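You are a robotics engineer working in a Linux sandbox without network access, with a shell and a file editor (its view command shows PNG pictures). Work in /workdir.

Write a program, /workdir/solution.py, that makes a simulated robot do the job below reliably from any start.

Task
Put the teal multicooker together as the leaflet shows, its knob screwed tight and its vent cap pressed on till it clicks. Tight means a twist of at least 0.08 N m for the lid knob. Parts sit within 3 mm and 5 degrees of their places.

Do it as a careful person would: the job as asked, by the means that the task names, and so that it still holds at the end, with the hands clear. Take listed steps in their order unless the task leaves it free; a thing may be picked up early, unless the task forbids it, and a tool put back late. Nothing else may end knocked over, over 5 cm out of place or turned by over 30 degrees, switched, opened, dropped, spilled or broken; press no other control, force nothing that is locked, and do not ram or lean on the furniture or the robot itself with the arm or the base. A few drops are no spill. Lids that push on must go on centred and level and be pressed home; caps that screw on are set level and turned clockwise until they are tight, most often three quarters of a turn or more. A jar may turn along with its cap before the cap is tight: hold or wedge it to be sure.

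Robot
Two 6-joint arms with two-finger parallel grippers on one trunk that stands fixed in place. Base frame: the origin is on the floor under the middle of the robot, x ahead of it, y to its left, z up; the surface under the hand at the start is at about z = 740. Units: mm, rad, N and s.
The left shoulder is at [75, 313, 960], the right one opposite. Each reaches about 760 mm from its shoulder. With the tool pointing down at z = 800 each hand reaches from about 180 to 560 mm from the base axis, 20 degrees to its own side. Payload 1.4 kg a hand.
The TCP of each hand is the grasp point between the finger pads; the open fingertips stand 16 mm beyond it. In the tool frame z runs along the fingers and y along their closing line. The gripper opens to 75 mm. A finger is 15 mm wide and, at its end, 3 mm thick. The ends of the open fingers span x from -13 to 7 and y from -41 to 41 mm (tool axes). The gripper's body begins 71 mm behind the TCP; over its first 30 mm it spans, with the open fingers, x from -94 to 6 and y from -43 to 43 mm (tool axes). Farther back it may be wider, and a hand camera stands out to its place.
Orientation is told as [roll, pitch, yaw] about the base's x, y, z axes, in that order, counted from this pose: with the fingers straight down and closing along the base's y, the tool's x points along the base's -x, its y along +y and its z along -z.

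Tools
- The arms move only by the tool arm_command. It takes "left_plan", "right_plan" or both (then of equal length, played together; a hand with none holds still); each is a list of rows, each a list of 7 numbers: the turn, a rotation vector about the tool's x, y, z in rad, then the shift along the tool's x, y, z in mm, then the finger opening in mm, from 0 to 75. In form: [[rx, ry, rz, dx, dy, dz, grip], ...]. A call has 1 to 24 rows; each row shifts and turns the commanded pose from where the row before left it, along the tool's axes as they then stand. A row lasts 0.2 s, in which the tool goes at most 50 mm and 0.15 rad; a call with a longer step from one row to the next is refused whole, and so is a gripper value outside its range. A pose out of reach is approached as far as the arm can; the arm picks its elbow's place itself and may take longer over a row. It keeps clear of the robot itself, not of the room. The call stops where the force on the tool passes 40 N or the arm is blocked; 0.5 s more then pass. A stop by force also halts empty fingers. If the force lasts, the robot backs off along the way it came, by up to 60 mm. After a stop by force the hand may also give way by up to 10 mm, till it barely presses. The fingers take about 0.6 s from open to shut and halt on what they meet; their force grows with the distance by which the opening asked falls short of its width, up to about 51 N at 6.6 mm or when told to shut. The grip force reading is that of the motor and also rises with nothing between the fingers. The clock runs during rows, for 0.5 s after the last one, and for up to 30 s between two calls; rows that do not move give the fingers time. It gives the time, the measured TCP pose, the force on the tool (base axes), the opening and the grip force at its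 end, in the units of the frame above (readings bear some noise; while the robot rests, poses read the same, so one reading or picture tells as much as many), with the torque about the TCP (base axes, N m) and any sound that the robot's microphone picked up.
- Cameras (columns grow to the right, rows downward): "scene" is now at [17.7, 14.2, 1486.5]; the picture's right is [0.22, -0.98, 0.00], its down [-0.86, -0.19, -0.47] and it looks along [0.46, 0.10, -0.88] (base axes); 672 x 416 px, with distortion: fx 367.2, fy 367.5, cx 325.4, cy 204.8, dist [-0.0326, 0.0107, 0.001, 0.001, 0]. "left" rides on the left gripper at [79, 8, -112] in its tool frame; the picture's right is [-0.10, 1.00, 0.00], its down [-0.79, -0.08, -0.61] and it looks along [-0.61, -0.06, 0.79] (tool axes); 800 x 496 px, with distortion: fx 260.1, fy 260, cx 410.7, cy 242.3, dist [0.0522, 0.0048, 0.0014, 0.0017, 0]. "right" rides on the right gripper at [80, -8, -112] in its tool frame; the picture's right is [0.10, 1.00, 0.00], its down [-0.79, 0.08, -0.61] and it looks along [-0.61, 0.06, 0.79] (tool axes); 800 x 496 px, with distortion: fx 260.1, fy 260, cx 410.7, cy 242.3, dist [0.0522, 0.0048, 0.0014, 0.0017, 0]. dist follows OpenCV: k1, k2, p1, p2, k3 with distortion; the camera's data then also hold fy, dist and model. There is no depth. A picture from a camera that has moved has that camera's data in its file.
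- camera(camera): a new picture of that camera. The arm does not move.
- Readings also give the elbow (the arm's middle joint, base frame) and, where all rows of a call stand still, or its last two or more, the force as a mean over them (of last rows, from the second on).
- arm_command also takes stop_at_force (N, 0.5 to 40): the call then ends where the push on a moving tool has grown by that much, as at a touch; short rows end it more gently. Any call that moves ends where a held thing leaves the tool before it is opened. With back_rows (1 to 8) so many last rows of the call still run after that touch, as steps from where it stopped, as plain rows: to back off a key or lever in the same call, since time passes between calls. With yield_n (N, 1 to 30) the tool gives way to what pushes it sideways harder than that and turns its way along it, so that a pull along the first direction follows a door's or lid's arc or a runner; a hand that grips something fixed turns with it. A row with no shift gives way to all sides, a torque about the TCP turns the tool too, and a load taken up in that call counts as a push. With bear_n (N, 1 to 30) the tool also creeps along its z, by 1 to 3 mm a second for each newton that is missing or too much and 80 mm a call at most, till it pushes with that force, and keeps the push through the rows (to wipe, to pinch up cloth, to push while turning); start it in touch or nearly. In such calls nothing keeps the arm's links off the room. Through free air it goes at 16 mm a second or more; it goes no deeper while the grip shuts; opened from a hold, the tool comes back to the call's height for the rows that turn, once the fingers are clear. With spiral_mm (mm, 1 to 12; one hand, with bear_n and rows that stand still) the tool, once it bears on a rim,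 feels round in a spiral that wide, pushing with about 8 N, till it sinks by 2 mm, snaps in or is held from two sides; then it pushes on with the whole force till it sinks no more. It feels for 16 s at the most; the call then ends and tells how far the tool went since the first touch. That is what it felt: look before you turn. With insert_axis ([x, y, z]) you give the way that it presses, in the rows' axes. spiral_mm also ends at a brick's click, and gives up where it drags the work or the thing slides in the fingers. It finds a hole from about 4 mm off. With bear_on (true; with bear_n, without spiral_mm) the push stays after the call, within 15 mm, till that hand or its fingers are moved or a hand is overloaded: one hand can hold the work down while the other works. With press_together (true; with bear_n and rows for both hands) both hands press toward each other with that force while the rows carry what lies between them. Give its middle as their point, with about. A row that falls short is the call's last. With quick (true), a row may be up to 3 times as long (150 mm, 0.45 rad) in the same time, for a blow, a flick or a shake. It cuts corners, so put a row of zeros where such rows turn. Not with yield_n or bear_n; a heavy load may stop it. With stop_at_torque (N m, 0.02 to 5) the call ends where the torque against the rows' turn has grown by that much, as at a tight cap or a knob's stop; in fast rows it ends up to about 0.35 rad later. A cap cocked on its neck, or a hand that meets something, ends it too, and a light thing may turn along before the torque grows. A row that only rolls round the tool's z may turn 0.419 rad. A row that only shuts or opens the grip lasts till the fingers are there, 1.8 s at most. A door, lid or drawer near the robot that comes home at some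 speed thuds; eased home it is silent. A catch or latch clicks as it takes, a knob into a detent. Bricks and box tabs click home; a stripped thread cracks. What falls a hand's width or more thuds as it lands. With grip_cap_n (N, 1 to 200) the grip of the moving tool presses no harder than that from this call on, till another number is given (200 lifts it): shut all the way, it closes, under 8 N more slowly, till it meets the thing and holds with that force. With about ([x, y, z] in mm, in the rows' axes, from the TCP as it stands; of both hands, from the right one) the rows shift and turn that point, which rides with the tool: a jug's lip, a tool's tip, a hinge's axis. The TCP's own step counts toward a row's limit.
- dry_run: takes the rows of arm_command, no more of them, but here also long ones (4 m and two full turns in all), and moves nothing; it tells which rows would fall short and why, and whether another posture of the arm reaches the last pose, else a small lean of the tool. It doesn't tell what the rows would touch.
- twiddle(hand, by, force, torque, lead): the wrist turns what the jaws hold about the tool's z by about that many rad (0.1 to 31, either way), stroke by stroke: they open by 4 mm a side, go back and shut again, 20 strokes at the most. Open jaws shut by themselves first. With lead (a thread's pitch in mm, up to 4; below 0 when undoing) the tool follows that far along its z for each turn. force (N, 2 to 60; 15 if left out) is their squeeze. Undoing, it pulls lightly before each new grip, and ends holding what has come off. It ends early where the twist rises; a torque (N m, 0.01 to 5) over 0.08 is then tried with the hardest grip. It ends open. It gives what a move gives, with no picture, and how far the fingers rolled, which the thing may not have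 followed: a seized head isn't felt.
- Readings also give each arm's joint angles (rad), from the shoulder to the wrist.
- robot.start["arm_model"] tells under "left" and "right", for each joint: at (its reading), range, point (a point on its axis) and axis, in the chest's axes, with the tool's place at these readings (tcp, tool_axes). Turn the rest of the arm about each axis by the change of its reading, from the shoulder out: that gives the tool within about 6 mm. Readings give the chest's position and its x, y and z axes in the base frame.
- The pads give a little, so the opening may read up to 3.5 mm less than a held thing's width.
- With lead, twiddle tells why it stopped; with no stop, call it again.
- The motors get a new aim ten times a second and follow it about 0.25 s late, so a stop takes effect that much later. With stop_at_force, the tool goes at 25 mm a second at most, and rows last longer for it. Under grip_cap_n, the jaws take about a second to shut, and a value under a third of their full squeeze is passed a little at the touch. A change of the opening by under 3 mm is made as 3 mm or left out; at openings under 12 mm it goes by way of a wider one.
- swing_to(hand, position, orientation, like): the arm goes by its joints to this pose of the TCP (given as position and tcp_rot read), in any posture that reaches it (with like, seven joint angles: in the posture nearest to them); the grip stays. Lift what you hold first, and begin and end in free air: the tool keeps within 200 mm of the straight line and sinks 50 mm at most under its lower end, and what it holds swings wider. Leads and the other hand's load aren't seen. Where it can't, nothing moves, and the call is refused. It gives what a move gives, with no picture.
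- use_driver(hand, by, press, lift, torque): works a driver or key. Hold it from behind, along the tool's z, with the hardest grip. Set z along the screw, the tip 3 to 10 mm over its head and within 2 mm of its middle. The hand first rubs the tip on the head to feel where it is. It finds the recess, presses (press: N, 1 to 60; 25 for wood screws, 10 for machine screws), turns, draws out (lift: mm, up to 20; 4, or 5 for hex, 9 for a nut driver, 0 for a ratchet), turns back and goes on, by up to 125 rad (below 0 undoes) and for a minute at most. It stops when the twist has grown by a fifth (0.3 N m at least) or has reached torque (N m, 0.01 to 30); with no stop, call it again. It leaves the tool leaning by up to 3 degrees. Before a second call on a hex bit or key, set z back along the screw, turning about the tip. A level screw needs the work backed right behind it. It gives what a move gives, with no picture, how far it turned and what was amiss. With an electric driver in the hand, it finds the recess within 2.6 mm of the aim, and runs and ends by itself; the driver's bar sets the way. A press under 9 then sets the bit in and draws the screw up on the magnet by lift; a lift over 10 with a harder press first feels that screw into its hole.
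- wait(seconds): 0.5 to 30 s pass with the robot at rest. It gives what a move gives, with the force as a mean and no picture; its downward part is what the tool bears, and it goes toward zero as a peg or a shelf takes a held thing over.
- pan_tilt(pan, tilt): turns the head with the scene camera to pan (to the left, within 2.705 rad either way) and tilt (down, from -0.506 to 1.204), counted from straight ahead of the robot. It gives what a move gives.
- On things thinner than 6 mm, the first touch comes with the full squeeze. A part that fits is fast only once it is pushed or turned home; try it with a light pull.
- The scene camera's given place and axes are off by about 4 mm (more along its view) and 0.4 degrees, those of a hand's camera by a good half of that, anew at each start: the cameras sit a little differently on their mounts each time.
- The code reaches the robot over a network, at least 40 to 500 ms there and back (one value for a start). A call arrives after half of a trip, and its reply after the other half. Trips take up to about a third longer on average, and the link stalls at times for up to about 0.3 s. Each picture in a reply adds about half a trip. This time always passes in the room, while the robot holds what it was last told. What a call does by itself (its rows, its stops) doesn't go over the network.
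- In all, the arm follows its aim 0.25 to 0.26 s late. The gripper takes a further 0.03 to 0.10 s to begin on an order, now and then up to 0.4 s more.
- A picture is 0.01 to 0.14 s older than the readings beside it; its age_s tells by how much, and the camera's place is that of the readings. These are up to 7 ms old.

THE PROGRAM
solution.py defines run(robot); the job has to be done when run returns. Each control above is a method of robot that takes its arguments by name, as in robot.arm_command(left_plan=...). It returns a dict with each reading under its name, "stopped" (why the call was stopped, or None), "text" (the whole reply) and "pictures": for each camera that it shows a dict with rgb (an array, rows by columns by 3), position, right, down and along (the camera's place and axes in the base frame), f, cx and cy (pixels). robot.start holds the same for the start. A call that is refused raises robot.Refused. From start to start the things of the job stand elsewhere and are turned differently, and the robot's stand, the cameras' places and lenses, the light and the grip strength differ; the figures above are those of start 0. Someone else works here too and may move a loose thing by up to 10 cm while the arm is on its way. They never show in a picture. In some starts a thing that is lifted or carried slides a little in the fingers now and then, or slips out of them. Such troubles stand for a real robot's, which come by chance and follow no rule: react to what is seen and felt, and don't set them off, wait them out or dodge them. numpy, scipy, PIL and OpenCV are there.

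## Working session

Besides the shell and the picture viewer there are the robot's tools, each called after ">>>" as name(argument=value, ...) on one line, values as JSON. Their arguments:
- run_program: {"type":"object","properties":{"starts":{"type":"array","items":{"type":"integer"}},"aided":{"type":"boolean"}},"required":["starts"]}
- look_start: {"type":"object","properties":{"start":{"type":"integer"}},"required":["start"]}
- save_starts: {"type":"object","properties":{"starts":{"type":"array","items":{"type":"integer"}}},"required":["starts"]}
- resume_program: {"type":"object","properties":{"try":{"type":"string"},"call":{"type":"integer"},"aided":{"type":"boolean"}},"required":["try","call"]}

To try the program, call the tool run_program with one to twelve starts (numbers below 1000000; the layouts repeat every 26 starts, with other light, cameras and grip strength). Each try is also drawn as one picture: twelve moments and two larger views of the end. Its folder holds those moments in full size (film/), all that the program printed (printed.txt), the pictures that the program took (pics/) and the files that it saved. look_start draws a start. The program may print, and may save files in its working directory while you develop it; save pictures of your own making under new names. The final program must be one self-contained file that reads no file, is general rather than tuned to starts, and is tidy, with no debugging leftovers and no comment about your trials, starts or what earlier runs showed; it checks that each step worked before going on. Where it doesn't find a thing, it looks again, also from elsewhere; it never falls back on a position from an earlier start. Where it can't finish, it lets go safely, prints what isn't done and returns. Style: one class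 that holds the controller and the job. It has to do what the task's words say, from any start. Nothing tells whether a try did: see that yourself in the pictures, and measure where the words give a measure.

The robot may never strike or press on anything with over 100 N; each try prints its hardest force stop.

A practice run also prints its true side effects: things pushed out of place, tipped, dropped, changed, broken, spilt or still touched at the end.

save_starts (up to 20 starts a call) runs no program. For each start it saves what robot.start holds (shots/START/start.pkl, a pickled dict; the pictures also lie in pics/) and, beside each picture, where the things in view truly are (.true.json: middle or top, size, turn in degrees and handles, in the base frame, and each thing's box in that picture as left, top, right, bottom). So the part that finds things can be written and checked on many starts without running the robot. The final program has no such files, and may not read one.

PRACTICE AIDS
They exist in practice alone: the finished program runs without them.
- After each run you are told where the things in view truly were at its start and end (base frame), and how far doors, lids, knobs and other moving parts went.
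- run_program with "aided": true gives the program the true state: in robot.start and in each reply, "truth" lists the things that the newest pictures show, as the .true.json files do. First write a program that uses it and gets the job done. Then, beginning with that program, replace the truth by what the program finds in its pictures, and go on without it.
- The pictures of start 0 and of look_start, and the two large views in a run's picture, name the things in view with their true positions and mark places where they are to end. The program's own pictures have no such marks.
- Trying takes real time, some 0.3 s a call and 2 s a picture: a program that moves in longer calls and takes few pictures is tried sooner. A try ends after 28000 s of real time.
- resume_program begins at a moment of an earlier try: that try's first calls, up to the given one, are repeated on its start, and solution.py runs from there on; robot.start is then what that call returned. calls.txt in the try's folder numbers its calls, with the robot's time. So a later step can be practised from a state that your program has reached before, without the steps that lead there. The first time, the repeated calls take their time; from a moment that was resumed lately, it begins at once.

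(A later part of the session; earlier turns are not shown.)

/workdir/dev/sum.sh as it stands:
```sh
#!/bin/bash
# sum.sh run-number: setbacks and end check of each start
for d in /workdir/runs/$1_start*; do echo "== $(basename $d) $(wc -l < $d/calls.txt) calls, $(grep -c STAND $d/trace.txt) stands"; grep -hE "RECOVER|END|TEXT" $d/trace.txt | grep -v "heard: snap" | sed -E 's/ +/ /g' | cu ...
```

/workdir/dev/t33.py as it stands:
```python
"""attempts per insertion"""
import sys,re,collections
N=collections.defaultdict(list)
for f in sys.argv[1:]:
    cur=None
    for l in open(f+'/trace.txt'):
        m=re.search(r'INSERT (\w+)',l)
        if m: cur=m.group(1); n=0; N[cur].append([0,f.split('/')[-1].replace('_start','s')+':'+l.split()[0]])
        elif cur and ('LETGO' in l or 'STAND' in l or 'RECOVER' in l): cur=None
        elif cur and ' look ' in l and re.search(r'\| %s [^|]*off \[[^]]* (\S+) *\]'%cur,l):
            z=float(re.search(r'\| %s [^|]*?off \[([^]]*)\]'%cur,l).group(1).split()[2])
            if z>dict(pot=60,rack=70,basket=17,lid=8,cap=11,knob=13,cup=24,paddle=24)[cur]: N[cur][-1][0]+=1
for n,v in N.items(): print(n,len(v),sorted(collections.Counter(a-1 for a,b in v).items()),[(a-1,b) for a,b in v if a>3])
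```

>>> run_program(starts=[160,162,167,185], aided=true)

```text
start 160: the program ran to its end; ended at 820 s after 524 calls; force stops 0; side effects: none; picture: runs/038_start160/film.png
truly, at the start (base frame, mm): mini multicooker middle [473.0, 136.0, 792.0], turned -10.0 degrees; inner pot middle [377.0, 373.0, 782.0], turned 8.0 degrees; steam rack middle [565.0, -176.0, 765.0], turned 76.0 degrees; steamer basket middle [559.0, 351.0, 763.0], turned -81.0 degrees; steel lid middle [371.0, -119.0, 763.0], turned 97.0 degrees; drip cup middle [437.0, 559.0, 766.0], turned 102.0 degrees; rice paddle middle [521.0, 559.0, 807.0], turned -94.0 degrees; vent cap middle [446.0, -257.0, 749.0], turned 84.0 degrees; lid knob middle [511.0, -332.0, 755.0], turned 2.0 degrees; rice cooker plug middle [574.0, 770.0, 963.0], turned 90.0 degrees
truly, at the end (base frame, mm): mini multicooker middle [368.0, 139.0, 792.0], turned -60.0 degrees; inner pot middle [371.0, 140.0, 822.0], turned -28.0 degrees; steamer basket middle [370.0, 141.0, 870.0], turned -135.0 degrees; steel lid middle [369.0, 141.0, 909.0], turned -61.0 degrees; drip cup middle [320.0, 231.0, 801.0], turned 29.0 degrees; rice paddle middle [423.0, 50.0, 842.0], turned -61.0 degrees; vent cap middle [390.0, 104.0, 913.0], turned 127.0 degrees; lid knob middle [369.0, 141.0, 935.0], turned 61.0 degrees
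Setback: the basket isn't where it was.
The multicooker is together.

start 162: the program ran to its end; ended at 757 s after 486 calls; force stops 0; side effects: none; picture: runs/038_start162/film.png
truly, at the start (base frame, mm): mini multicooker middle [396.0, 50.0, 792.0], turned -58.0 degrees; inner pot middle [310.0, 351.0, 782.0], turned -176.0 degrees; steam rack middle [538.0, -189.0, 765.0], turned -101.0 degrees; steamer basket middle [557.0, 305.0, 763.0], turned 92.0 degrees; steel lid middle [410.0, -375.0, 763.0], turned -128.0 degrees; drip cup middle [428.0, 472.0, 766.0], turned -67.0 degrees; rice paddle middle [613.0, 99.0, 807.0], turned 126.0 degrees; vent cap middle [432.0, -159.0, 749.0], turned 140.0 degrees; lid knob middle [590.0, -329.0, 755.0], turned 128.0 degrees; rice cooker cord middle [604.0, 688.0, 922.0]; leaflet middle [736.0, -220.0, 873.0], turned 90.0 degrees
truly, at the end (base frame, mm): mini multicooker middle [396.0, 50.0, 792.0], turned -58.0 degrees; inner pot middle [398.0, 50.0, 822.0], turned 58.0 degrees; steamer basket middle [398.0, 51.0, 870.0], turned 42.0 degrees; steel lid middle [398.0, 52.0, 909.0], turned -58.0 degrees; drip cup middle [343.0, 140.0, 801.0], turned -148.0 degrees; rice paddle middle [453.0, -36.0, 842.0], turned 122.0 degrees; vent cap middle [420.0, 16.0, 913.0], turned 157.0 degrees; lid knob middle [398.0, 52.0, 935.0], turned 175.0 degrees
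The multicooker is together.

start 167: the program ran to its end; ended at 806 s after 525 calls; force stops 0; side effects: none; picture: runs/038_start167/film.png
truly, at the start (base frame, mm): mini multicooker middle [413.0, 140.0, 792.0], turned -153.0 degrees; inner pot middle [348.0, 365.0, 782.0], turned -81.0 degrees; steam rack middle [558.0, -87.0, 765.0], turned -82.0 degrees; steamer basket middle [538.0, 365.0, 763.0], turned -83.0 degrees; steel lid middle [300.0, -151.0, 763.0], turned -161.0 degrees; drip cup middle [597.0, 194.0, 766.0], turned 25.0 degrees; rice paddle middle [469.0, 482.0, 807.0], turned -148.0 degrees; vent cap middle [523.0, -233.0, 749.0], turned -154.0 degrees; lid knob middle [447.0, -51.0, 755.0], turned 1.0 degrees
truly, at the end (base frame, mm): mini multicooker middle [347.0, 107.0, 792.0], turned -75.0 degrees; inner pot middle [350.0, 109.0, 822.0], turned -165.0 degrees; steamer basket middle [349.0, 109.0, 870.0], turned -149.0 degrees; steel lid middle [348.0, 109.0, 909.0], turned -76.0 degrees; drip cup middle [324.0, 208.0, 801.0], turned -76.0 degrees; rice paddle middle [376.0, 8.0, 842.0], turned -75.0 degrees; vent cap middle [359.0, 67.0, 913.0], turned -109.0 degrees; lid knob middle [348.0, 109.0, 935.0], turned -15.0 degrees
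Setback: the rack isn't where it was.
The multicooker is together.

start 185: the program ran to its end; ended at 972 s after 551 calls; force stops 0; side effects: none; picture: runs/038_start185/film.png
truly, at the start (base frame, mm): mini multicooker middle [525.0, 34.0, 792.0], turned -7.0 degrees; inner pot middle [431.0, 326.0, 782.0], turned 97.0 degrees; steam rack middle [618.0, -186.0, 765.0], turned -41.0 degrees; steamer basket middle [614.0, 289.0, 763.0], turned -124.0 degrees; steel lid middle [441.0, -186.0, 763.0], turned 176.0 degrees; drip cup middle [376.0, 202.0, 766.0], turned 64.0 degrees; rice paddle middle [471.0, 470.0, 807.0], turned 150.0 degrees; vent cap middle [579.0, -347.0, 749.0], turned 103.0 degrees; lid knob middle [523.0, -334.0, 755.0], turned -32.0 degrees
truly, at the end (base frame, mm): mini multicooker middle [418.0, 47.0, 792.0], turned 73.0 degrees; inner pot middle [414.0, 48.0, 822.0], turned 28.0 degrees; steamer basket middle [415.0, 48.0, 870.0], turned 160.0 degrees; steel lid middle [415.0, 48.0, 909.0], turned 74.0 degrees; drip cup middle [385.0, -52.0, 801.0], turned 74.0 degrees; rice paddle middle [445.0, 147.0, 842.0], turned 72.0 degrees; vent cap middle [427.0, 89.0, 913.0], turned 145.0 degrees; lid knob middle [415.0, 48.0, 935.0], turned 12.0 degrees
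The multicooker is together.
```

```bash
cd /workdir; dev/sum.sh 038 220; grep -c WIGGLED runs/038_start*/trace.txt; python3 dev/t33.py runs/038_start*; grep -h CENTRED runs/038_start*/trace.txt | grep rack | cut -c1-160
```

```text
== 038_start160 524 calls, 1 stands
125 RECOVER Setback: the basket isn't where it was.
524 END pot[0.9 +0] rac[0.8 +1] bas[0.8 +0] lid[1.4 +0 y+0] cap[2.0 +0] kno[1.4 +0] cup[2.0 +0 y+0] pad[0.9 +0 y-1]
== 038_start162 486 calls, 0 stands
486 END pot[1.3 +0] rac[2.2 +1] bas[0.3 +0] lid[0.7 +0 y+0] cap[1.6 +0] kno[0.7 +0] cup[0.5 +0 y+0] pad[0.9 +0 y+0]
== 038_start167 525 calls, 1 stands
 75 RECOVER Setback: the rack isn't where it was.
525 END pot[1.5 +0] rac[1.5 +1] bas[1.4 +0] lid[2.0 +0 y+0] cap[1.9 +0] kno[2.0 +0] cup[1.5 +0 y-1] pad[0.9 +0 y+0]
== 038_start185 551 calls, 2 stands
551 END pot[1.6 +0] rac[1.8 +1] bas[0.7 +0] lid[0.7 +0 y+0] cap[1.2 +0] kno[0.7 +0] cup[0.3 +0 y+1] pad[1.0 +0 y-1]
runs/038_start160/trace.txt:1
runs/038_start162/trace.txt:1
runs/038_start167/trace.txt:1
runs/038_start185/trace.txt:1
pot 4 [(1, 4)] []
rack 4 [(1, 4)] []
basket 4 [(1, 4)] []
lid 4 [(1, 4)] []
cap 4 [(1, 4)] []
knob 4 [(1, 4)] []
cup 4 [(1, 4)] []
paddle 4 [(1, 4)] []
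122 CENTRED rack True [0.4 1. ] true [-0.2  0.8] [-0.2  0.8]
 82 CENTRED rack True [-1.6 -0. ] true [-2.1  0.7] [-1.1 -0.3]
115 CENTRED rack True [-0.9 -0.5] true [-1.4  0.4] [-0.4  0.4]
101 CENTRED rack True [-1.4 -0.1] true [-1.6 -0.7] [-0.6  0.3]
```

View /workdir/runs/038_start185/film.png

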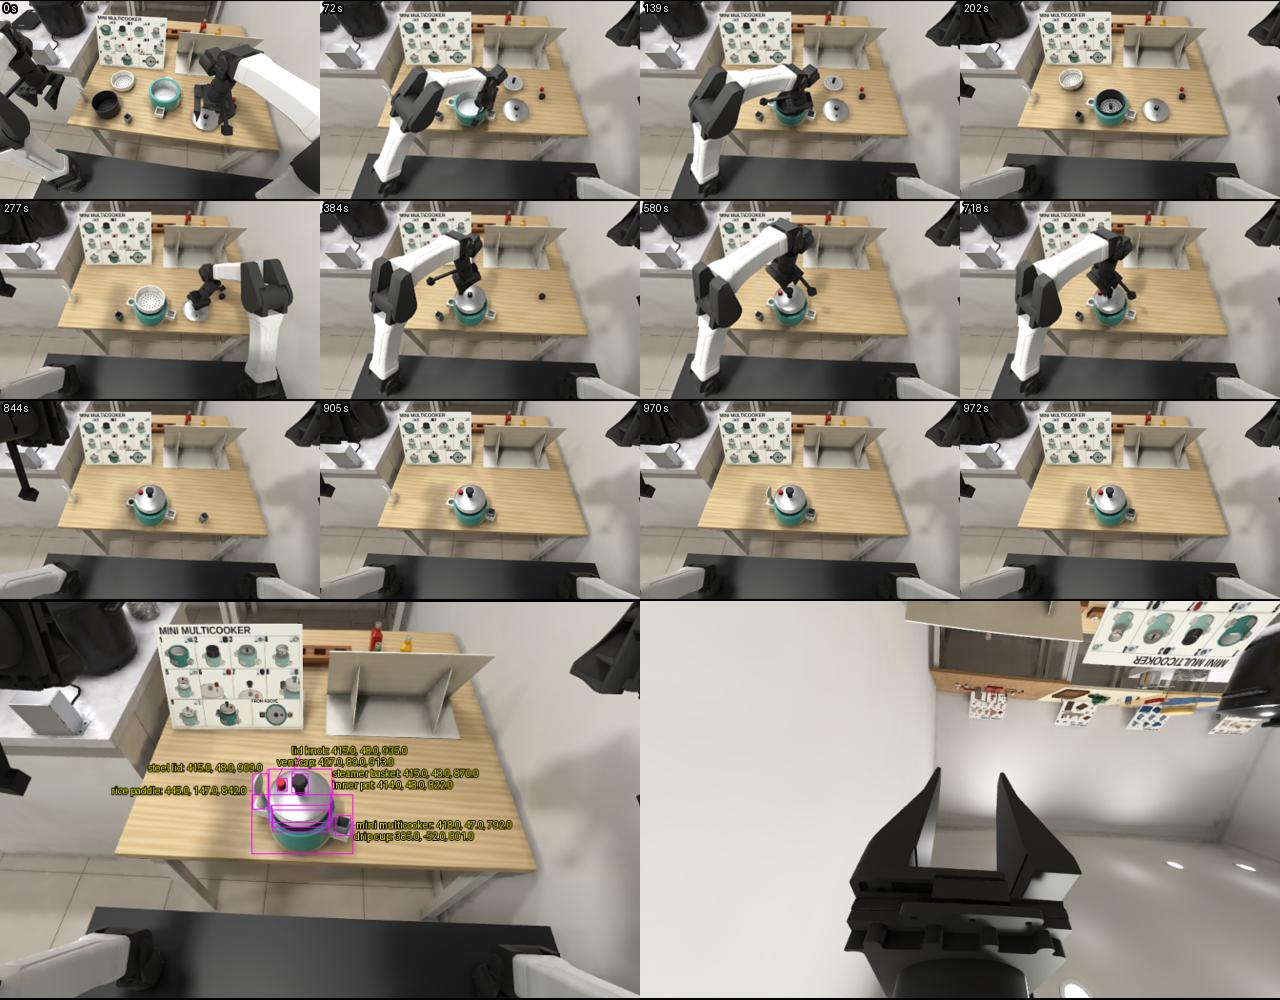

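```bash
cd /workdir; cat src/c_find.py src/d_plan.py
```

```text
    # ------------------------------------------------------- finding parts

    CELL = 2.5
    PLAN = np.stack(np.meshgrid(np.arange(100, 1000, CELL), np.arange(-800, 850, CELL), [TABLE_Z], indexing="ij"),
                    -1)[:, :, 0]

    def plan_view(self, view):
        """The picture laid on the table's plane: for each colour, from -1 (not it) to 1 (it), 0 where hidden."""
        pixels = self.pixels(view, carry(invert(self.eye_of(view)), self.PLAN))
        rgb = self.sample(cv2.GaussianBlur(view.rgb, (0, 0), 0.6), pixels)
        light, warm = rgb.mean(-1), self.warmth(rgb)
        teal = (rgb[..., 1] - rgb[..., 0]) / (rgb[..., 1] + rgb[..., 0] + 30)

        def above(value, level, width):
            return np.clip((value - level) / width, -1, 1)

        plain = np.minimum(above(-warm, -0.185, 0.04), above(-teal, -0.08, 0.04))
        maps = {WOOD: np.minimum.reduce([above(warm, 0.185, 0.04), above(teal, -0.25, 0.05), above(light, 60, 20)]),
                TEAL: above(teal, 0.06, 0.06), RED: above(-teal, 0.25, 0.1),
                BLACK: np.minimum(above(-light, -85, 25), above(-np.abs(teal), -0.2, 0.05)),
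                **dict.fromkeys((WHITE, STEEL, LINING), np.minimum(plain, above(light, 85, 25))),
                GREY: np.minimum.reduce([plain, above(light, 40, 15), above(-light, -140, 30)]),
                SHADE: np.minimum(plain, above(-light, -160, 30)), "seen": 1.0}
        seen = self.sample(view.open, pixels)
        return {colour: (value * seen).astype(np.float32) for colour, value in maps.items()}

    def find_table(self, maps):
        """The table's front and side edges, where the wood ends."""
        xs, ys = self.PLAN[:, 0, 0], self.PLAN[0, :, 1]

        def steps(profile):
            return np.convolve(profile, np.r_[np.ones(8), 0, -np.ones(8)], "same")

        wood = np.maximum(maps[WOOD], 0)
        front = xs[np.where((xs > 170) & (xs < 420), steps(wood[:, np.abs(ys - 50) < 400].mean(1)), -np.inf).argmax()]
        across = steps(wood[(xs > front) & (xs < front + 400)].mean(0))
        width = np.subtract.outer(ys, ys)
        pairs = np.where((np.abs(width - TABLE_WIDTH) < 25) & (np.abs(ys + 500) < 150), -np.subtract.outer(across, across), -np.inf)
        left, right = ys[list(np.unravel_index(pairs.argmax(), pairs.shape))]
        return SimpleNamespace(front=front, right=right, left=left)

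    def clear_known(self, view, maps):
        """The maps without what the known parts cover, and without the background around the table."""
        seen = self.cast(view, self.PLAN.reshape(-1, 3) - self.eye_of(view)[:3, 3])[1].reshape(self.PLAN.shape[:2])
        free = cv2.erode((seen == WOOD).astype(np.float32), np.ones((3, 3)))
        x, y, table = self.PLAN[..., 0], self.PLAN[..., 1], self.bounds
        top = (x > table.front) & (x < table.front + 430) & (y > table.right) & (y < table.left)
        return {colour: np.where(top | (colour == "seen"), value, 0 if colour == WOOD else np.minimum(value, 0.3)) * free
                for colour, value in maps.items()}

    def match(self, view, maps, shape, pose, reach):
        """Slides the part's outline over the maps around a pose. Returns the best score, up to 1, and its pose."""
        eye, origin = self.eye_of(view)[:3, 3], self.PLAN[0, 0, :2]
        corners = carry(pose, shape.corners)
        if corners[:, 2].max() > eye[2] - 40:
            return -1.0, pose
        shadow = eye[:2] + (corners[:, :2] - eye[:2]) * ((eye[2] - TABLE_Z) / (eye[2] - corners[:, 2:]))
        steps, size = int(reach / self.CELL), np.array(self.PLAN.shape[:2])
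        low = np.clip(((shadow.min(0) - origin) / self.CELL).astype(int) - 5, steps, size - steps)
        high = np.clip(((shadow.max(0) - origin) / self.CELL).astype(int) + 7, steps, size - steps)
        if (high - low).min() < 8:
            return -1.0, pose
        patch = self.PLAN[low[0]:high[0], low[1]:high[1]]
        rays = (patch.reshape(-1, 3) - eye) @ pose[:3, :3]
        depth, colour = first_hit(shape, carry(invert(pose), [eye])[0], rays / norm(rays)[:, None])
        body, colour = np.isfinite(depth).reshape(patch.shape[:2]), colour.reshape(patch.shape[:2])
        if not body.any():
            return -1.0, pose
        rim = (cv2.dilate(body.astype(np.uint8), np.ones((9, 9))) > 0) & ~body
        paints = np.unique(colour[body])
        weights = {paint: body & (colour == paint) for paint in paints}
        total = sum(np.sqrt(weight.sum()) for weight in weights.values())
        weights = {paint: 0.7 * weight / np.sqrt(weight.sum()) / total for paint, weight in weights.items()}
        weights[WOOD] = 0.3 * rim / max(rim.sum(), 1)
        window = np.s_[low[0] - steps:high[0] + steps, low[1] - steps:high[1] + steps]
        scores = sum(cv2.matchTemplate(maps[paint][window], weight.astype(np.float32), cv2.TM_CCORR)
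                     for paint, weight in weights.items())
        scores /= np.maximum(cv2.matchTemplate(maps["seen"][window], sum(weights.values()).astype(np.float32), cv2.TM_CCORR), 0.65)
        scale = self.CELL * (eye[2] - corners[:, 2].mean()) / (eye[2] - TABLE_Z)
        moves = (np.stack(np.indices(scores.shape), -1) - steps) * scale
        x, y, table = pose[0, 3] + moves[..., 0], pose[1, 3] + moves[..., 1], self.bounds
        scores[(x < table.front) | (x > table.front + 450) | (y < table.right) | (y > table.left)] = -1
        best = np.unravel_index(scores.argmax(), scores.shape)
        return float(scores[best]), shifted(pose, (*moves[best], 0))

    def search(self, view, maps, part):
        """The poses on the table where the part may stand, the best first."""
        table, step = self.bounds, 130 if view.arm is None else 70
        cells = itertools.product(np.arange(table.front + step / 2, table.front + 460, step),
                                  np.arange(table.right + step / 2, table.left + step / 2, step), [TABLE_Z])
        rough_yaws = (0, 90 * DEG) if part.name == "paddle" else (0,)
        rough = sorted((self.match(view, maps, part.shape, upright(cell, yaw), 0.65 * step)
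                        for cell in cells for yaw in rough_yaws), key=lambda found: -found[0])
        places = []
        for score, pose in rough:
            if score > max(0.05, rough[0][0] - 0.3) and all(norm(pose[:3, 3] - p) > 25 for p in places):
                places.append(pose[:3, 3])
        yaws = np.arange(0, part.period, 15 * DEG) if part.period and part.name != "lid" else [0.0]
        if part.riders:
            yaws = yaw_of(part.last) + np.arange(-4, 5) * 15 * DEG
        found = [max((self.match(view, maps, part.shape, upright(place, yaw), 15) for yaw in yaws),
                     key=lambda found: found[0]) for place in places[:3]]
        return sorted(found, key=lambda found: -found[0])

    def sightings(self, view, maps, part):
        """The fits of the part on the table that its colours and edges bear out."""
        cover = np.diag([5, 5, 0, 0, 0, 8 * DEG * bool(part.period)]) ** 2 + self.MODEL_NOISE
        for score, pose in self.search(view, maps, part):
            refuted = sum(norm(pose[:2, 3] - place) < 25 for place in part.refuted) > 1
            fit = score > part.enough - 0.25 and not refuted and self.fit(view, part, pose, cover)
            if fit and fit.share > part.enough and score + fit.share > part.enough + 0.5:
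                yield score + fit.share, part, fit

    def find_parts(self, view):
        """Looks for the parts whose places aren't known: first those that no other can pass for, the surest first."""
        maps = self.plan_view(view)
        if self.bounds is None:
            self.bounds = self.find_table(maps)
        small = ("cap", "knob", "cup", "paddle")
        for names in (("cooker", "pot", "rack", "lid"), ("basket",), small, small):
            missing = [part for part in self.missing() if part.name in names]
            free = self.clear_known(view, maps) if missing else None
            found = [entry for part in missing for entry in self.sightings(view, free, part)]
            for _, part, fit in sorted(found, key=lambda entry: -entry[0]):
                if part.pose is None and not self.overlaps(part, fit.pose):
                    self.adopt(view, part, fit)
        for part in self.missing():
            if part.last is not None and part.name in SEATS and self.parts[SEATS[part.name].under].pose is not None:
                self.find_on_seat(view, part)

    def find_on_seat(self, view, part):
        """Looks whether a part that was lost has come to lie on its seat, or askew above it."""
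        seat, place = SEATS[part.name], self.seat_of(part)
        cover = np.diag([6, 6, 7, 7 * DEG, 7 * DEG, 15 * DEG * (part.name in ("cup", "paddle"))]) ** 2 + self.MODEL_NOISE
        fits = [self.fit(view, part, upright(place[:3, 3] + rise * UP, yaw_of(part.last)), cover)
                for rise in np.arange(0, seat.entry + 12, 6)]
        fit = max((fit for fit in fits if fit and fit.share > 0.7), key=lambda fit: fit.support, default=None)
        if fit and norm((part.last - place)[:2, 3]) < 100:
            self.put(part, fit.pose, 3.0, tilt=2 * DEG, yaw=5 * DEG, rise=3.0)
            part.aimed, part.proud = not part.period, seat.proud
            part.seated = tilt_of(fit.pose) < 5 * DEG and fit.pose[2, 3] - place[2, 3] < seat.proud + 4
            if part.seated:
                self.rest(part)

    def overlaps(self, part, pose):
        """Whether the part could not stand there because of a part that is known."""
        def girth(shape):
            return np.abs(shape.corners[shape.corners[:, 2] < 25, 1]).max()

        return any(norm(other.pose[:2, 3] - pose[:2, 3]) < girth(part.shape) + girth(other.shape) - 8
                   for other in self.known_parts() if not other.holder and other is not part)

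    def adopt(self, view, part, fit):
        """Takes a fit of a part that stands on the table as its new estimate."""
        pose = upright((*fit.pose[:2, 3], TABLE_Z), yaw_of(fit.pose))
        for rider, place in part.riders:
            self.put(rider, pose @ place, 1.0, tilt=0.2 * DEG, yaw=2 * DEG, rise=0.3)
        self.put(part, pose, 30.0, yaw=10 * DEG * (part.name != "lid"))
        self.update(self.slope_in_view(view, part), fit.information, fit.pull - fit.information @ fit.change,
                    self.model_noise(view, part, fit.pose))
        if part.name == "cooker" and not part.riders:
            self.front_lead = 0.0
            self.check_front(view)
        part.aimed, part.riders = not part.period or part.name == "cooker" or bool(part.riders), []

    # ------------------------------------------------------------ planning

    # Balls (x, y, z, radius) that cover a finger, whose pad is at y = 0, and the rest of the hand.
    FINGER_BALLS = np.array(
        [(x, thick / 2, z, max(thick / 2, 2.5))
         for z, back, thick in ((13.5, -9, 4), (8, -13, 5), (2, -17, 6), (-6, -23, 8), (-16, -32, 11),
                                (-28, -47, 17), (-43, -78, 24), (-58, -90, 26))
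         for x in np.linspace(7 - max(thick / 2, 2.5), back + max(thick / 2, 2.5), 3 + (z < -20))])
    HAND_BALLS = np.array(
        [(x, y, -79, 18) for x in (-78, -43, -8) for y in (-30, 0, 30)]
        + [(-44, 0, z, 36) for z in (-110, -140, -170)]
        + [(x, 0, -125, 12) for x in (5, 30, 55)] + [(89, y, -123, 21) for y in (-12, 12)], float)
    TILTS = np.array([-24, -16, -8, 0, 8, 16, 24, 32, 40, 46, 51, 60]) * DEG

    def hand_balls(self, gap):
        finger = self.FINGER_BALLS + [0, gap / 2, 0, 0]
        return np.vstack([finger, finger * [1, -1, 1, 1], self.HAND_BALLS])

    def balls_of(self, arm, joints, gap):
        """Middles and radii of balls that cover the hand, wrist and forearm at these joint readings."""
        links, hand = self.true_links(arm, joints), self.hand_balls(gap)
        groups = [(5, hand[:, :3], hand[:, 3]), (4, [(-35, 0, -5), (-62, 0, -5)], [38, 38]),
                  (2, np.outer(np.linspace(0, arm.lengths[1], 6), UP), [58, 48, 36, 32, 32, 42])]
        return (np.concatenate([carry(links[..., k, :, :], points) for k, points, _ in groups], -2),
                np.concatenate([radii for _, _, radii in groups]))

    def bodies_but(self, *parts):
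        return [(part.shape, part.pose) for part in self.known_parts() if not part.holder and part not in parts]

    @staticmethod
    def gaps_to(bodies, balls, radii):
        """The least gap between each set of balls and the bodies, up to about 60 mm."""
        gaps, radii = np.full(balls.shape[:-1], 60.0), np.broadcast_to(radii, balls.shape[:-1])
        for shape, pose in bodies:
            local = carry(invert(pose), balls)
            near = (norm(local - shape.middle) - radii < shape.size + 60) & (local[..., 2] - radii < shape.height + 60)
            gaps[near] = np.minimum(gaps[near], distance_to(shape, local[near]) - radii[near])
        return gaps.min(-1)

    def gaps_to_room(self, balls, radii):
        """The least gap to the wall, the counter, the leaflets behind the parts and the robot's own plate."""
        x, y, z = np.moveaxis(balls, -1, 0)
        table = self.bounds
        back = max([table.front + 412] + [pose[0, 3] + 35 for _, pose in self.bodies_but()])
        gaps = [y - table.right + 10, np.maximum(table.left + 25 - y, z - 935), np.maximum(table.left + 80 - y, z - 1200),
                np.maximum(back + 0.15 * (z - TABLE_Z) - x, z - 1020), np.maximum(x - 178, z - 913)]
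        return (np.min(gaps, 0) - radii).min(-1)

    @staticmethod
    def strain(arm, joints):
        """The cost of a posture: high near a joint's end or a straight elbow, endless beyond."""
        margin = np.minimum(joints - arm.limits[:, 0], arm.limits[:, 1] - joints)
        margin[..., 2] = np.minimum(margin[..., 2], (joints[..., 2] - arm.zeros[2] - 0.2) / 2.5)
        with np.errstate(invalid="ignore"):
            return np.where(margin.min(-1) > 0.05, 4 * np.exp(-np.maximum(margin, 0) / 0.1).sum(-1), np.inf)

    def grasps_of(self, part):
        """All ways to hold the part, as arrays over the hand's heading (24 steps) and the kind of hold. blindness is
        the cost of having the camera so steep over the part that it hardly sees the foot."""
        grips, sides, tilts = zip(*[(grip, side, tilt) for grip in part.grips
                                    for side in ((-1, 1) if grip.radius else (1,)) for tilt in self.TILTS])
        ahead = np.array([frame((0, side * grip.radius, grip.height), turn((0, -tilt, 0)) @ FINGERS_DOWN) @ frame(-PAD)
                          for grip, side, tilt in zip(grips, sides, tilts)])
        costs = np.array([[grip.cost if heading in grip.headings else np.inf for grip in grips]
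                          for heading in range(0, 360, 15)])
        costs[:, [grip.radius > 0 and tilt < -20 * DEG for grip, tilt in zip(grips, tilts)]] = np.inf
        askew = np.array(tilts) / DEG - [grip.tilt for grip in grips]
        return SimpleNamespace(tools=upright((0, 0, 0), np.arange(24) * 15 * DEG)[:, None] @ ahead, grips=grips,
                               costs=costs + (askew / 22) ** 2, blindness=(np.minimum(askew + 10, 0) / 9) ** 2)

    def costs_at(self, arm, part, pose, rise, bodies, setting=False):
        """For each grasp, the cost of having the hand on the part at this pose and so much above it."""
        grasps = self.grasps_of(part)
        joints = np.array([self.joints_to_reach(arm, shifted(pose, up * UP) @ grasps.tools) for up in (0, rise / 2, rise)])
        costs = self.strain(arm, joints).max(0) + np.resize(part.failures[arm.hand, setting], len(grasps.grips))
        costs += np.nan_to_num(0.25 * joints[0, ..., 5] ** 2 + 1.5 * (joints[0, ..., 4] - np.pi / 2) ** 2)
        gaps = np.array([grip.width + 8 if setting else grip.opening for grip in grasps.grips])
        for gap in np.unique(gaps):
            tried = np.isfinite(costs) & (gaps == gap)
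            if tried.any():
                balls, radii = self.balls_of(arm, joints[:, tried], gap)
                things = self.gaps_to(bodies, balls, radii).min(0) - (0 if setting else 3)
                room = self.gaps_to_room(balls, radii).min(0)
                floor = (balls[..., 2] - radii - TABLE_Z).min((0, 2))
                blocked = (things < 0) | (floor < 0.5) | (room < -12)
                costs[tried] += np.where(blocked, np.inf, 4 * np.exp(-things / 5) + 4 * np.exp(-room / 10))
        if setting:
            costs += grasps.blindness
        else:
            sight = carry(pose @ grasps.tools[np.isfinite(costs)], np.linspace(arm.mount[:3, 3], PAD, 10)[:7])
            costs[np.isfinite(costs)] += 3 * (self.gaps_to(bodies, sight, 0.0) < 8)
        return costs

    def costs_of_arms(self, *arguments, **options):
        return np.array([self.costs_at(arm, *arguments, **options) for arm in self.arms.values()])

    def best_move(self, part, taking, setting, turns, first_turn=0):
        """The cheapest arm, grasp and turn (in steps of 15 degrees) for a move between two tables of costs."""
        taking = np.roll(taking, -first_turn, 1) + self.grasps_of(part).costs
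        total = np.array([taking + np.roll(setting, -steps, 1) for steps in turns])
        turn_index, hand, *grasp = np.unravel_index(total.argmin(), total.shape)
        return SimpleNamespace(cost=total.min(), arm=self.arms[HANDS[hand]], grasp=tuple(grasp),
                               part=part, yaw=turns[turn_index] * 15 * DEG, spot=None)

    @staticmethod
    def turns_of(part):
        return range(0, 24, round(part.period / (15 * DEG)) or 1)

    def seat_of(self, part):
        """Where the part belongs: on the part under it, and as near to the cooker's own axis as that allows."""
        under, cooker = (self.place_of(self.parts[name]) for name in (SEATS[part.name].under, "cooker"))
        seat = carry(under, [SEATS[part.name].place])[0]
        if part.name in ("rack", "basket", "lid"):
            seat[:2] += np.clip((cooker[:2, 3] - seat[:2]) / 2, -0.5, 0.5)
        return upright(seat, yaw_of(cooker))

    def lift_of(self, part):
        """How far the part has to rise to come free."""
        place = self.place_of(part)[:3, 3]
        if part.name in SEATS and place[2] > TABLE_Z + 20 and self.parts[SEATS[part.name].under].pose is not None:
            return max(self.seat_of(part)[2, 3] + SEATS[part.name].entry - place[2], 0) + 18
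        return 22.0

    @staticmethod
    def hover_of(part):
        """How far above its grasp the hand stops to look."""
        return part.shape.height - part.grips[0].height + 40

    def taking_costs(self, part):
        """The costs of taking the part where it is; of a held part, only the present grasp counts."""
        grasps = self.grasps_of(part)
        if part.pose is None:
            return np.full((len(HANDS), *grasps.costs.shape), np.inf)
        if not part.holder:
            return self.costs_of_arms(part, part.pose, max(self.hover_of(part), self.lift_of(part)), self.bodies_but(part))
        misfit = norm((part.pose @ grasps.tools - np.eye(4))[..., :3, :] * [50, 50, 50, 1]).sum(-1) + grasps.costs / 100
        return np.array([np.where((misfit == misfit.min()) & (arm is part.holder), 0, np.inf) for arm in self.arms.values()])

    def crowding(self, part, places):
        """The cost of standing the part at each place: endless where it has no room on the table."""
        points = carry(places, part.shape.corners)
        gaps = np.minimum(self.gaps_to(self.bodies_but(part), points * [1, 1, 0] + (TABLE_Z + 10) * UP, 0.0),
                          self.gaps_to(self.bodies_but(part), points, 0.0))
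        edge = points[..., part.shape.corners[:, 2] < 20, 0].min(-1) - self.bounds.front
        inside = np.array([self.overlaps(part, place) for place in places])
        return np.where((gaps > 12) & (edge > 10) & ~inside, 8 * np.exp(-gaps / 18) + 4 * np.exp(-np.abs(edge) / 15), np.inf)

    RELAY_COST, CAP_PUSH, KNOB_PUSH = 7.0, 34.0, 12.0

    def plan_relay(self, part, taking, seating):
        """The best move to a place on the table from where the part can be taken anew."""
        spots = upright(list(itertools.product(self.bounds.front + np.arange(40, 300, 35), range(-420, 421, 35),
                                               [TABLE_Z])))
        crowding, best = self.crowding(part, spots), SimpleNamespace(cost=np.inf)
        reaches = np.array([norm(spots[:, :2, 3] - arm.base[:2]) for arm in self.arms.values()])
        takers, seaters = (np.isfinite(table).any((1, 2)) for table in (taking, seating))
        far = sum(np.abs(reaches[able] - 340).min(0, initial=1e4) for able in (takers, seaters))
        tried = []
        for index in np.argsort(crowding + far / 40):
            spot = spots[index]
            if len(tried) < 14 and np.isfinite(crowding[index]) and all(norm(spot[:2, 3] - t) > 60 for t in tried):
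                tried.append(spot[:2, 3])
                there = self.costs_of_arms(part, spot, self.hover_of(part), self.bodies_but(part))
                for steps in range(round(part.period / (15 * DEG)) or 1):
                    move = self.best_move(part, taking, there, (np.array(self.turns_of(part)) + steps) % 24)
                    move.cost += self.best_move(part, there, seating, self.turns_of(part), steps).cost
                    move.cost, move.spot = move.cost + crowding[index] + self.RELAY_COST, spot
                    if move.cost < best.cost and np.isfinite(self.crowding(part, spot[None] @ upright((0, 0, 0), move.yaw))):
                        best = move
        return best

    def plan(self, part, direct=True):
        """The part's next move: to its seat or, where that is much easier, first to another place on the table."""
        taking = self.taking_costs(part)
        seating = self.costs_of_arms(part, self.seat_of(part), SEATS[part.name].entry + 20, self.bodies_but(part),
                                     setting=True)
        move = self.best_move(part, taking, seating + (0 if direct else np.inf), self.turns_of(part))
        if move.cost > seating.min() + 2 * self.RELAY_COST:
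            move = min(move, self.plan_relay(part, taking, seating), key=lambda move: move.cost)
        if np.isfinite(move.cost):
            return move
        others = [other for other in self.known_parts() if other.name in SEATS and other is not part and not other.seated]
        for other in others if direct and not part.holder else ():
            costs = self.costs_of_arms(part, part.pose, self.hover_of(part), self.bodies_but(part, other))
            if np.isfinite(costs + self.grasps_of(part).costs).any() > np.isfinite(taking + self.grasps_of(part).costs).any():
                return self.plan(other, direct=False)
        raise Setback(f"there is no way to move the {part.name}")

    def plan_stroke(self, part, pose, bodies, turns):
        """The arm and grasp that turn the part best, where it is, by one of these turns (in steps of 15 degrees)."""
        costs, moves = self.costs_of_arms(part, pose, 25, bodies), []
        for steps in turns:
            swept = np.mean([np.roll(costs, -step, 1) for step in range(min(steps, 0), max(steps, 0) + 1)], 0)
            moves.append(self.best_move(part, swept + 30 / max(abs(steps), 1), np.zeros_like(costs), [steps]))
        return min(moves, key=lambda move: move.cost)

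    def plan_press(self, pose, bodies):
        """The arm and grasp that can best press the cap down at this pose."""
        cap = self.parts["cap"]
        costs = self.costs_of_arms(cap, pose, 25, bodies)
        for table, arm in zip(costs, self.arms.values()):
            joints = self.joints_to_reach(arm, pose @ self.grasps_of(cap).tools[np.isfinite(table)])
            table[np.isfinite(table)] += np.maximum(self.CAP_PUSH - self.hardest_push(arm, joints), 0) if len(joints) else 0
        return self.best_move(cap, costs, np.zeros_like(costs), [0])

    def ease_at(self, stand, takings):
        """The cost of pressing the cap and of putting the cup and the paddle into a cooker that stands so."""
        places = {"cooker": stand}
        for name, seat in SEATS.items():
            places[name] = places[seat.under] @ frame(seat.place)
        stack = [(SHAPES[name], places[name]) for name in ("cooker", "basket", "lid", "knob", "cap")]
        cost = 2 * self.plan_press(places["cap"], stack[:3]).cost
        for name, taking in takings.items():
            part = self.parts[name]
            seating = self.costs_of_arms(part, places[name], SEATS[name].entry + 20, stack, setting=True)
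            cost += min(self.best_move(part, taking, seating, self.turns_of(part)).cost,
                        (seating + self.grasps_of(part).costs).min() + 2 * self.RELAY_COST)
        return cost

    def plan_stand(self):
        """The move that brings the cooker to where the arms reach all its seats; None if it stands well."""
        cooker = self.parts["cooker"]
        takings = {name: self.taking_costs(self.parts[name]) for name in ("cup", "paddle")}
        taking, pose = self.taking_costs(cooker), self.place_of(cooker)

        def knob_cost(spot):
            return 2 * self.plan_stroke(self.parts["knob"], shifted(spot, KNOB_HEIGHT * UP), [], (-4, -6, -9)).cost

        best = SimpleNamespace(cost=np.inf if cooker.holder else knob_cost(pose) + self.ease_at(pose, takings) - 12, spot=None)
        for spot in self.free_spots(cooker, np.arange(24) * 15 * DEG):
            crowding, cost = self.crowding(cooker, spot @ upright((0, 0, 0), np.arange(24) * 15 * DEG)), knob_cost(spot)
            there = self.costs_of_arms(cooker, spot, 22, self.bodies_but(cooker))
            for steps in range(self.random.integers(2), 24, 2):
                move = self.best_move(cooker, taking, there, [steps])
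                move.cost, move.spot = move.cost / 2 + cost + crowding[steps], spot
                if move.cost < best.cost:
                    move.cost += self.ease_at(spot @ upright((0, 0, 0), move.yaw), takings)
                    best = min(best, move, key=lambda move: move.cost)
        return best

    def free_spots(self, cooker, yaws):
        """A few places, well within reach of both arms, where the cooker has room at one of these turns."""
        places = np.array(list(itertools.product(max(self.bounds.front + 105, 330) + np.arange(0, 161, 10),
                                                 range(-170, 171, 10), [TABLE_Z])))
        reach = np.min([norm((places - arm.base)[:, :2]) for arm in self.arms.values()], 0)
        found = []
        for place in places[np.argsort(np.maximum(reach, 350) + np.abs(places[:, 1]) / 8)]:
            if len(found) < 10 and all(norm(place - other) > 35 for other in found) and not self.overlaps(cooker, upright(place)):
                found += [place] * bool(np.isfinite(self.crowding(cooker, upright(place, yaws))).any())
        return [upright(place) for place in found]

    def way_cost(self, arm, path, bodies):
        """The cost of a way through joint readings (length, nearness to things, a held part's tilt and height), the
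        share of that which is risk, and by how much it cuts into the least room that it should keep."""
        joints = along(path, np.linspace(0, 1, 49))
        tools = self.true_links(arm, joints)[:, 5]
        lengths = norm(np.diff(tools[:, :3, 3], axis=0)) + 80 * norm(np.diff(joints, axis=0))
        balls, radii = self.balls_of(arm, joints, max(arm.gap, arm.opening))
        risk = 0.0
        if arm.held:
            places = tools @ arm.held.pose
            tilts = np.arccos(np.minimum(places[:, 2, 2], 1))
            risk += ((tilts.max() - max(tilts[0], tilts[-1])) / (15 * DEG)) ** 2
            risk += (places[:, 2, 3].max() - places[[0, -1], 2, 3].max()) / 12
            balls = np.concatenate([balls, carry(places, arm.held.shape.corners[::2])], 1)
            radii = np.r_[radii, np.zeros(balls.shape[1] - len(radii))]
        gaps = np.array([self.gaps_to(bodies, balls, radii), self.gaps_to_room(balls, radii) + 10,
                         (balls[..., 2] - radii - TABLE_Z).min(1)])
        cut = max(0, (np.minimum(gaps[:, [0, -1]].min(1), 15) - 2 - gaps.min(1)).max())
        risk += lengths @ np.exp((22 - gaps[:, 1:]) / 8).sum(0) / 30 + 20 * cut
        return SimpleNamespace(cost=lengths.sum() / 100 + risk, risk=risk, cut=cut, path=path)

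    def route(self, arm, goal):
        """Joint waypoints to the goal, by way of a point over each end, that keep clear of everything."""
        bodies, ends = self.bodies_but(), np.array([arm.joints, goal])
        tools, offsets = self.true_links(arm, ends)[:, 5], np.zeros((2, 3))
        best = self.way_cost(arm, ends, bodies)
        for attempt in range(600):
            if best.risk < 0.3 + attempt / 40 and (attempt >= (100 if arm.held else 25) or best.path is ends) or attempt > 200 and not best.cut:
                break
            wide = min(60 + attempt, 200)
            fresh = self.random.uniform([-wide, -wide, 0], [60, wide, 260], (2, 3)) * self.random.uniform(0, 1.2, (2, 1))
            changed = offsets + self.random.normal(0, [25, 25, 40], (2, 3))
            tried = np.where(self.random.random((2, 1)) < 0.3, offsets, changed if attempt % 2 else fresh)
            vias = self.joints_to_reach(arm, frame(tried) @ tools)
            vias[:, 3:] = np.clip(vias[:, 3:], arm.limits[3:, 0] + 0.1, arm.limits[3:, 1] - 0.1)
            if np.isfinite(self.strain(arm, vias)).all():
                way = self.way_cost(arm, np.vstack([ends[0], vias, ends[1]]), bodies)
                if way.cost < best.cost:
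                    best, offsets = way, tried
        if best.cut > 6:
            raise Setback(f"there is no clear way for the {arm.hand} arm")
        return best.path[1:]
```

```bash
cd /workdir; awk 'length>120 {print FILENAME":"FNR": "length}' src/*.py
```

```text
src/b_see.py:277: 121
src/b_see.py:295: 122
src/b_see.py:410: 128
src/b_see.py:562: 126
src/c_find.py:39: 132
src/c_find.py:49: 121
src/c_find.py:79: 131
src/c_find.py:135: 121
src/d_plan.py:46: 122
src/d_plan.py:75: 123
src/d_plan.py:136: 123
src/d_plan.py:138: 125
src/d_plan.py:147: 125
src/d_plan.py:169: 125
src/d_plan.py:183: 122
src/d_plan.py:186: 126
src/d_plan.py:204: 124
src/d_plan.py:230: 127
src/d_plan.py:249: 130
src/d_plan.py:280: 144
src/d_plan.py:283: 121
src/e_move.py:22: 122
src/e_move.py:67: 124
src/e_move.py:75: 123
src/f_job.py:29: 133
src/f_job.py:31: 126
src/f_job.py:150: 124
src/f_job.py:257: 123
```

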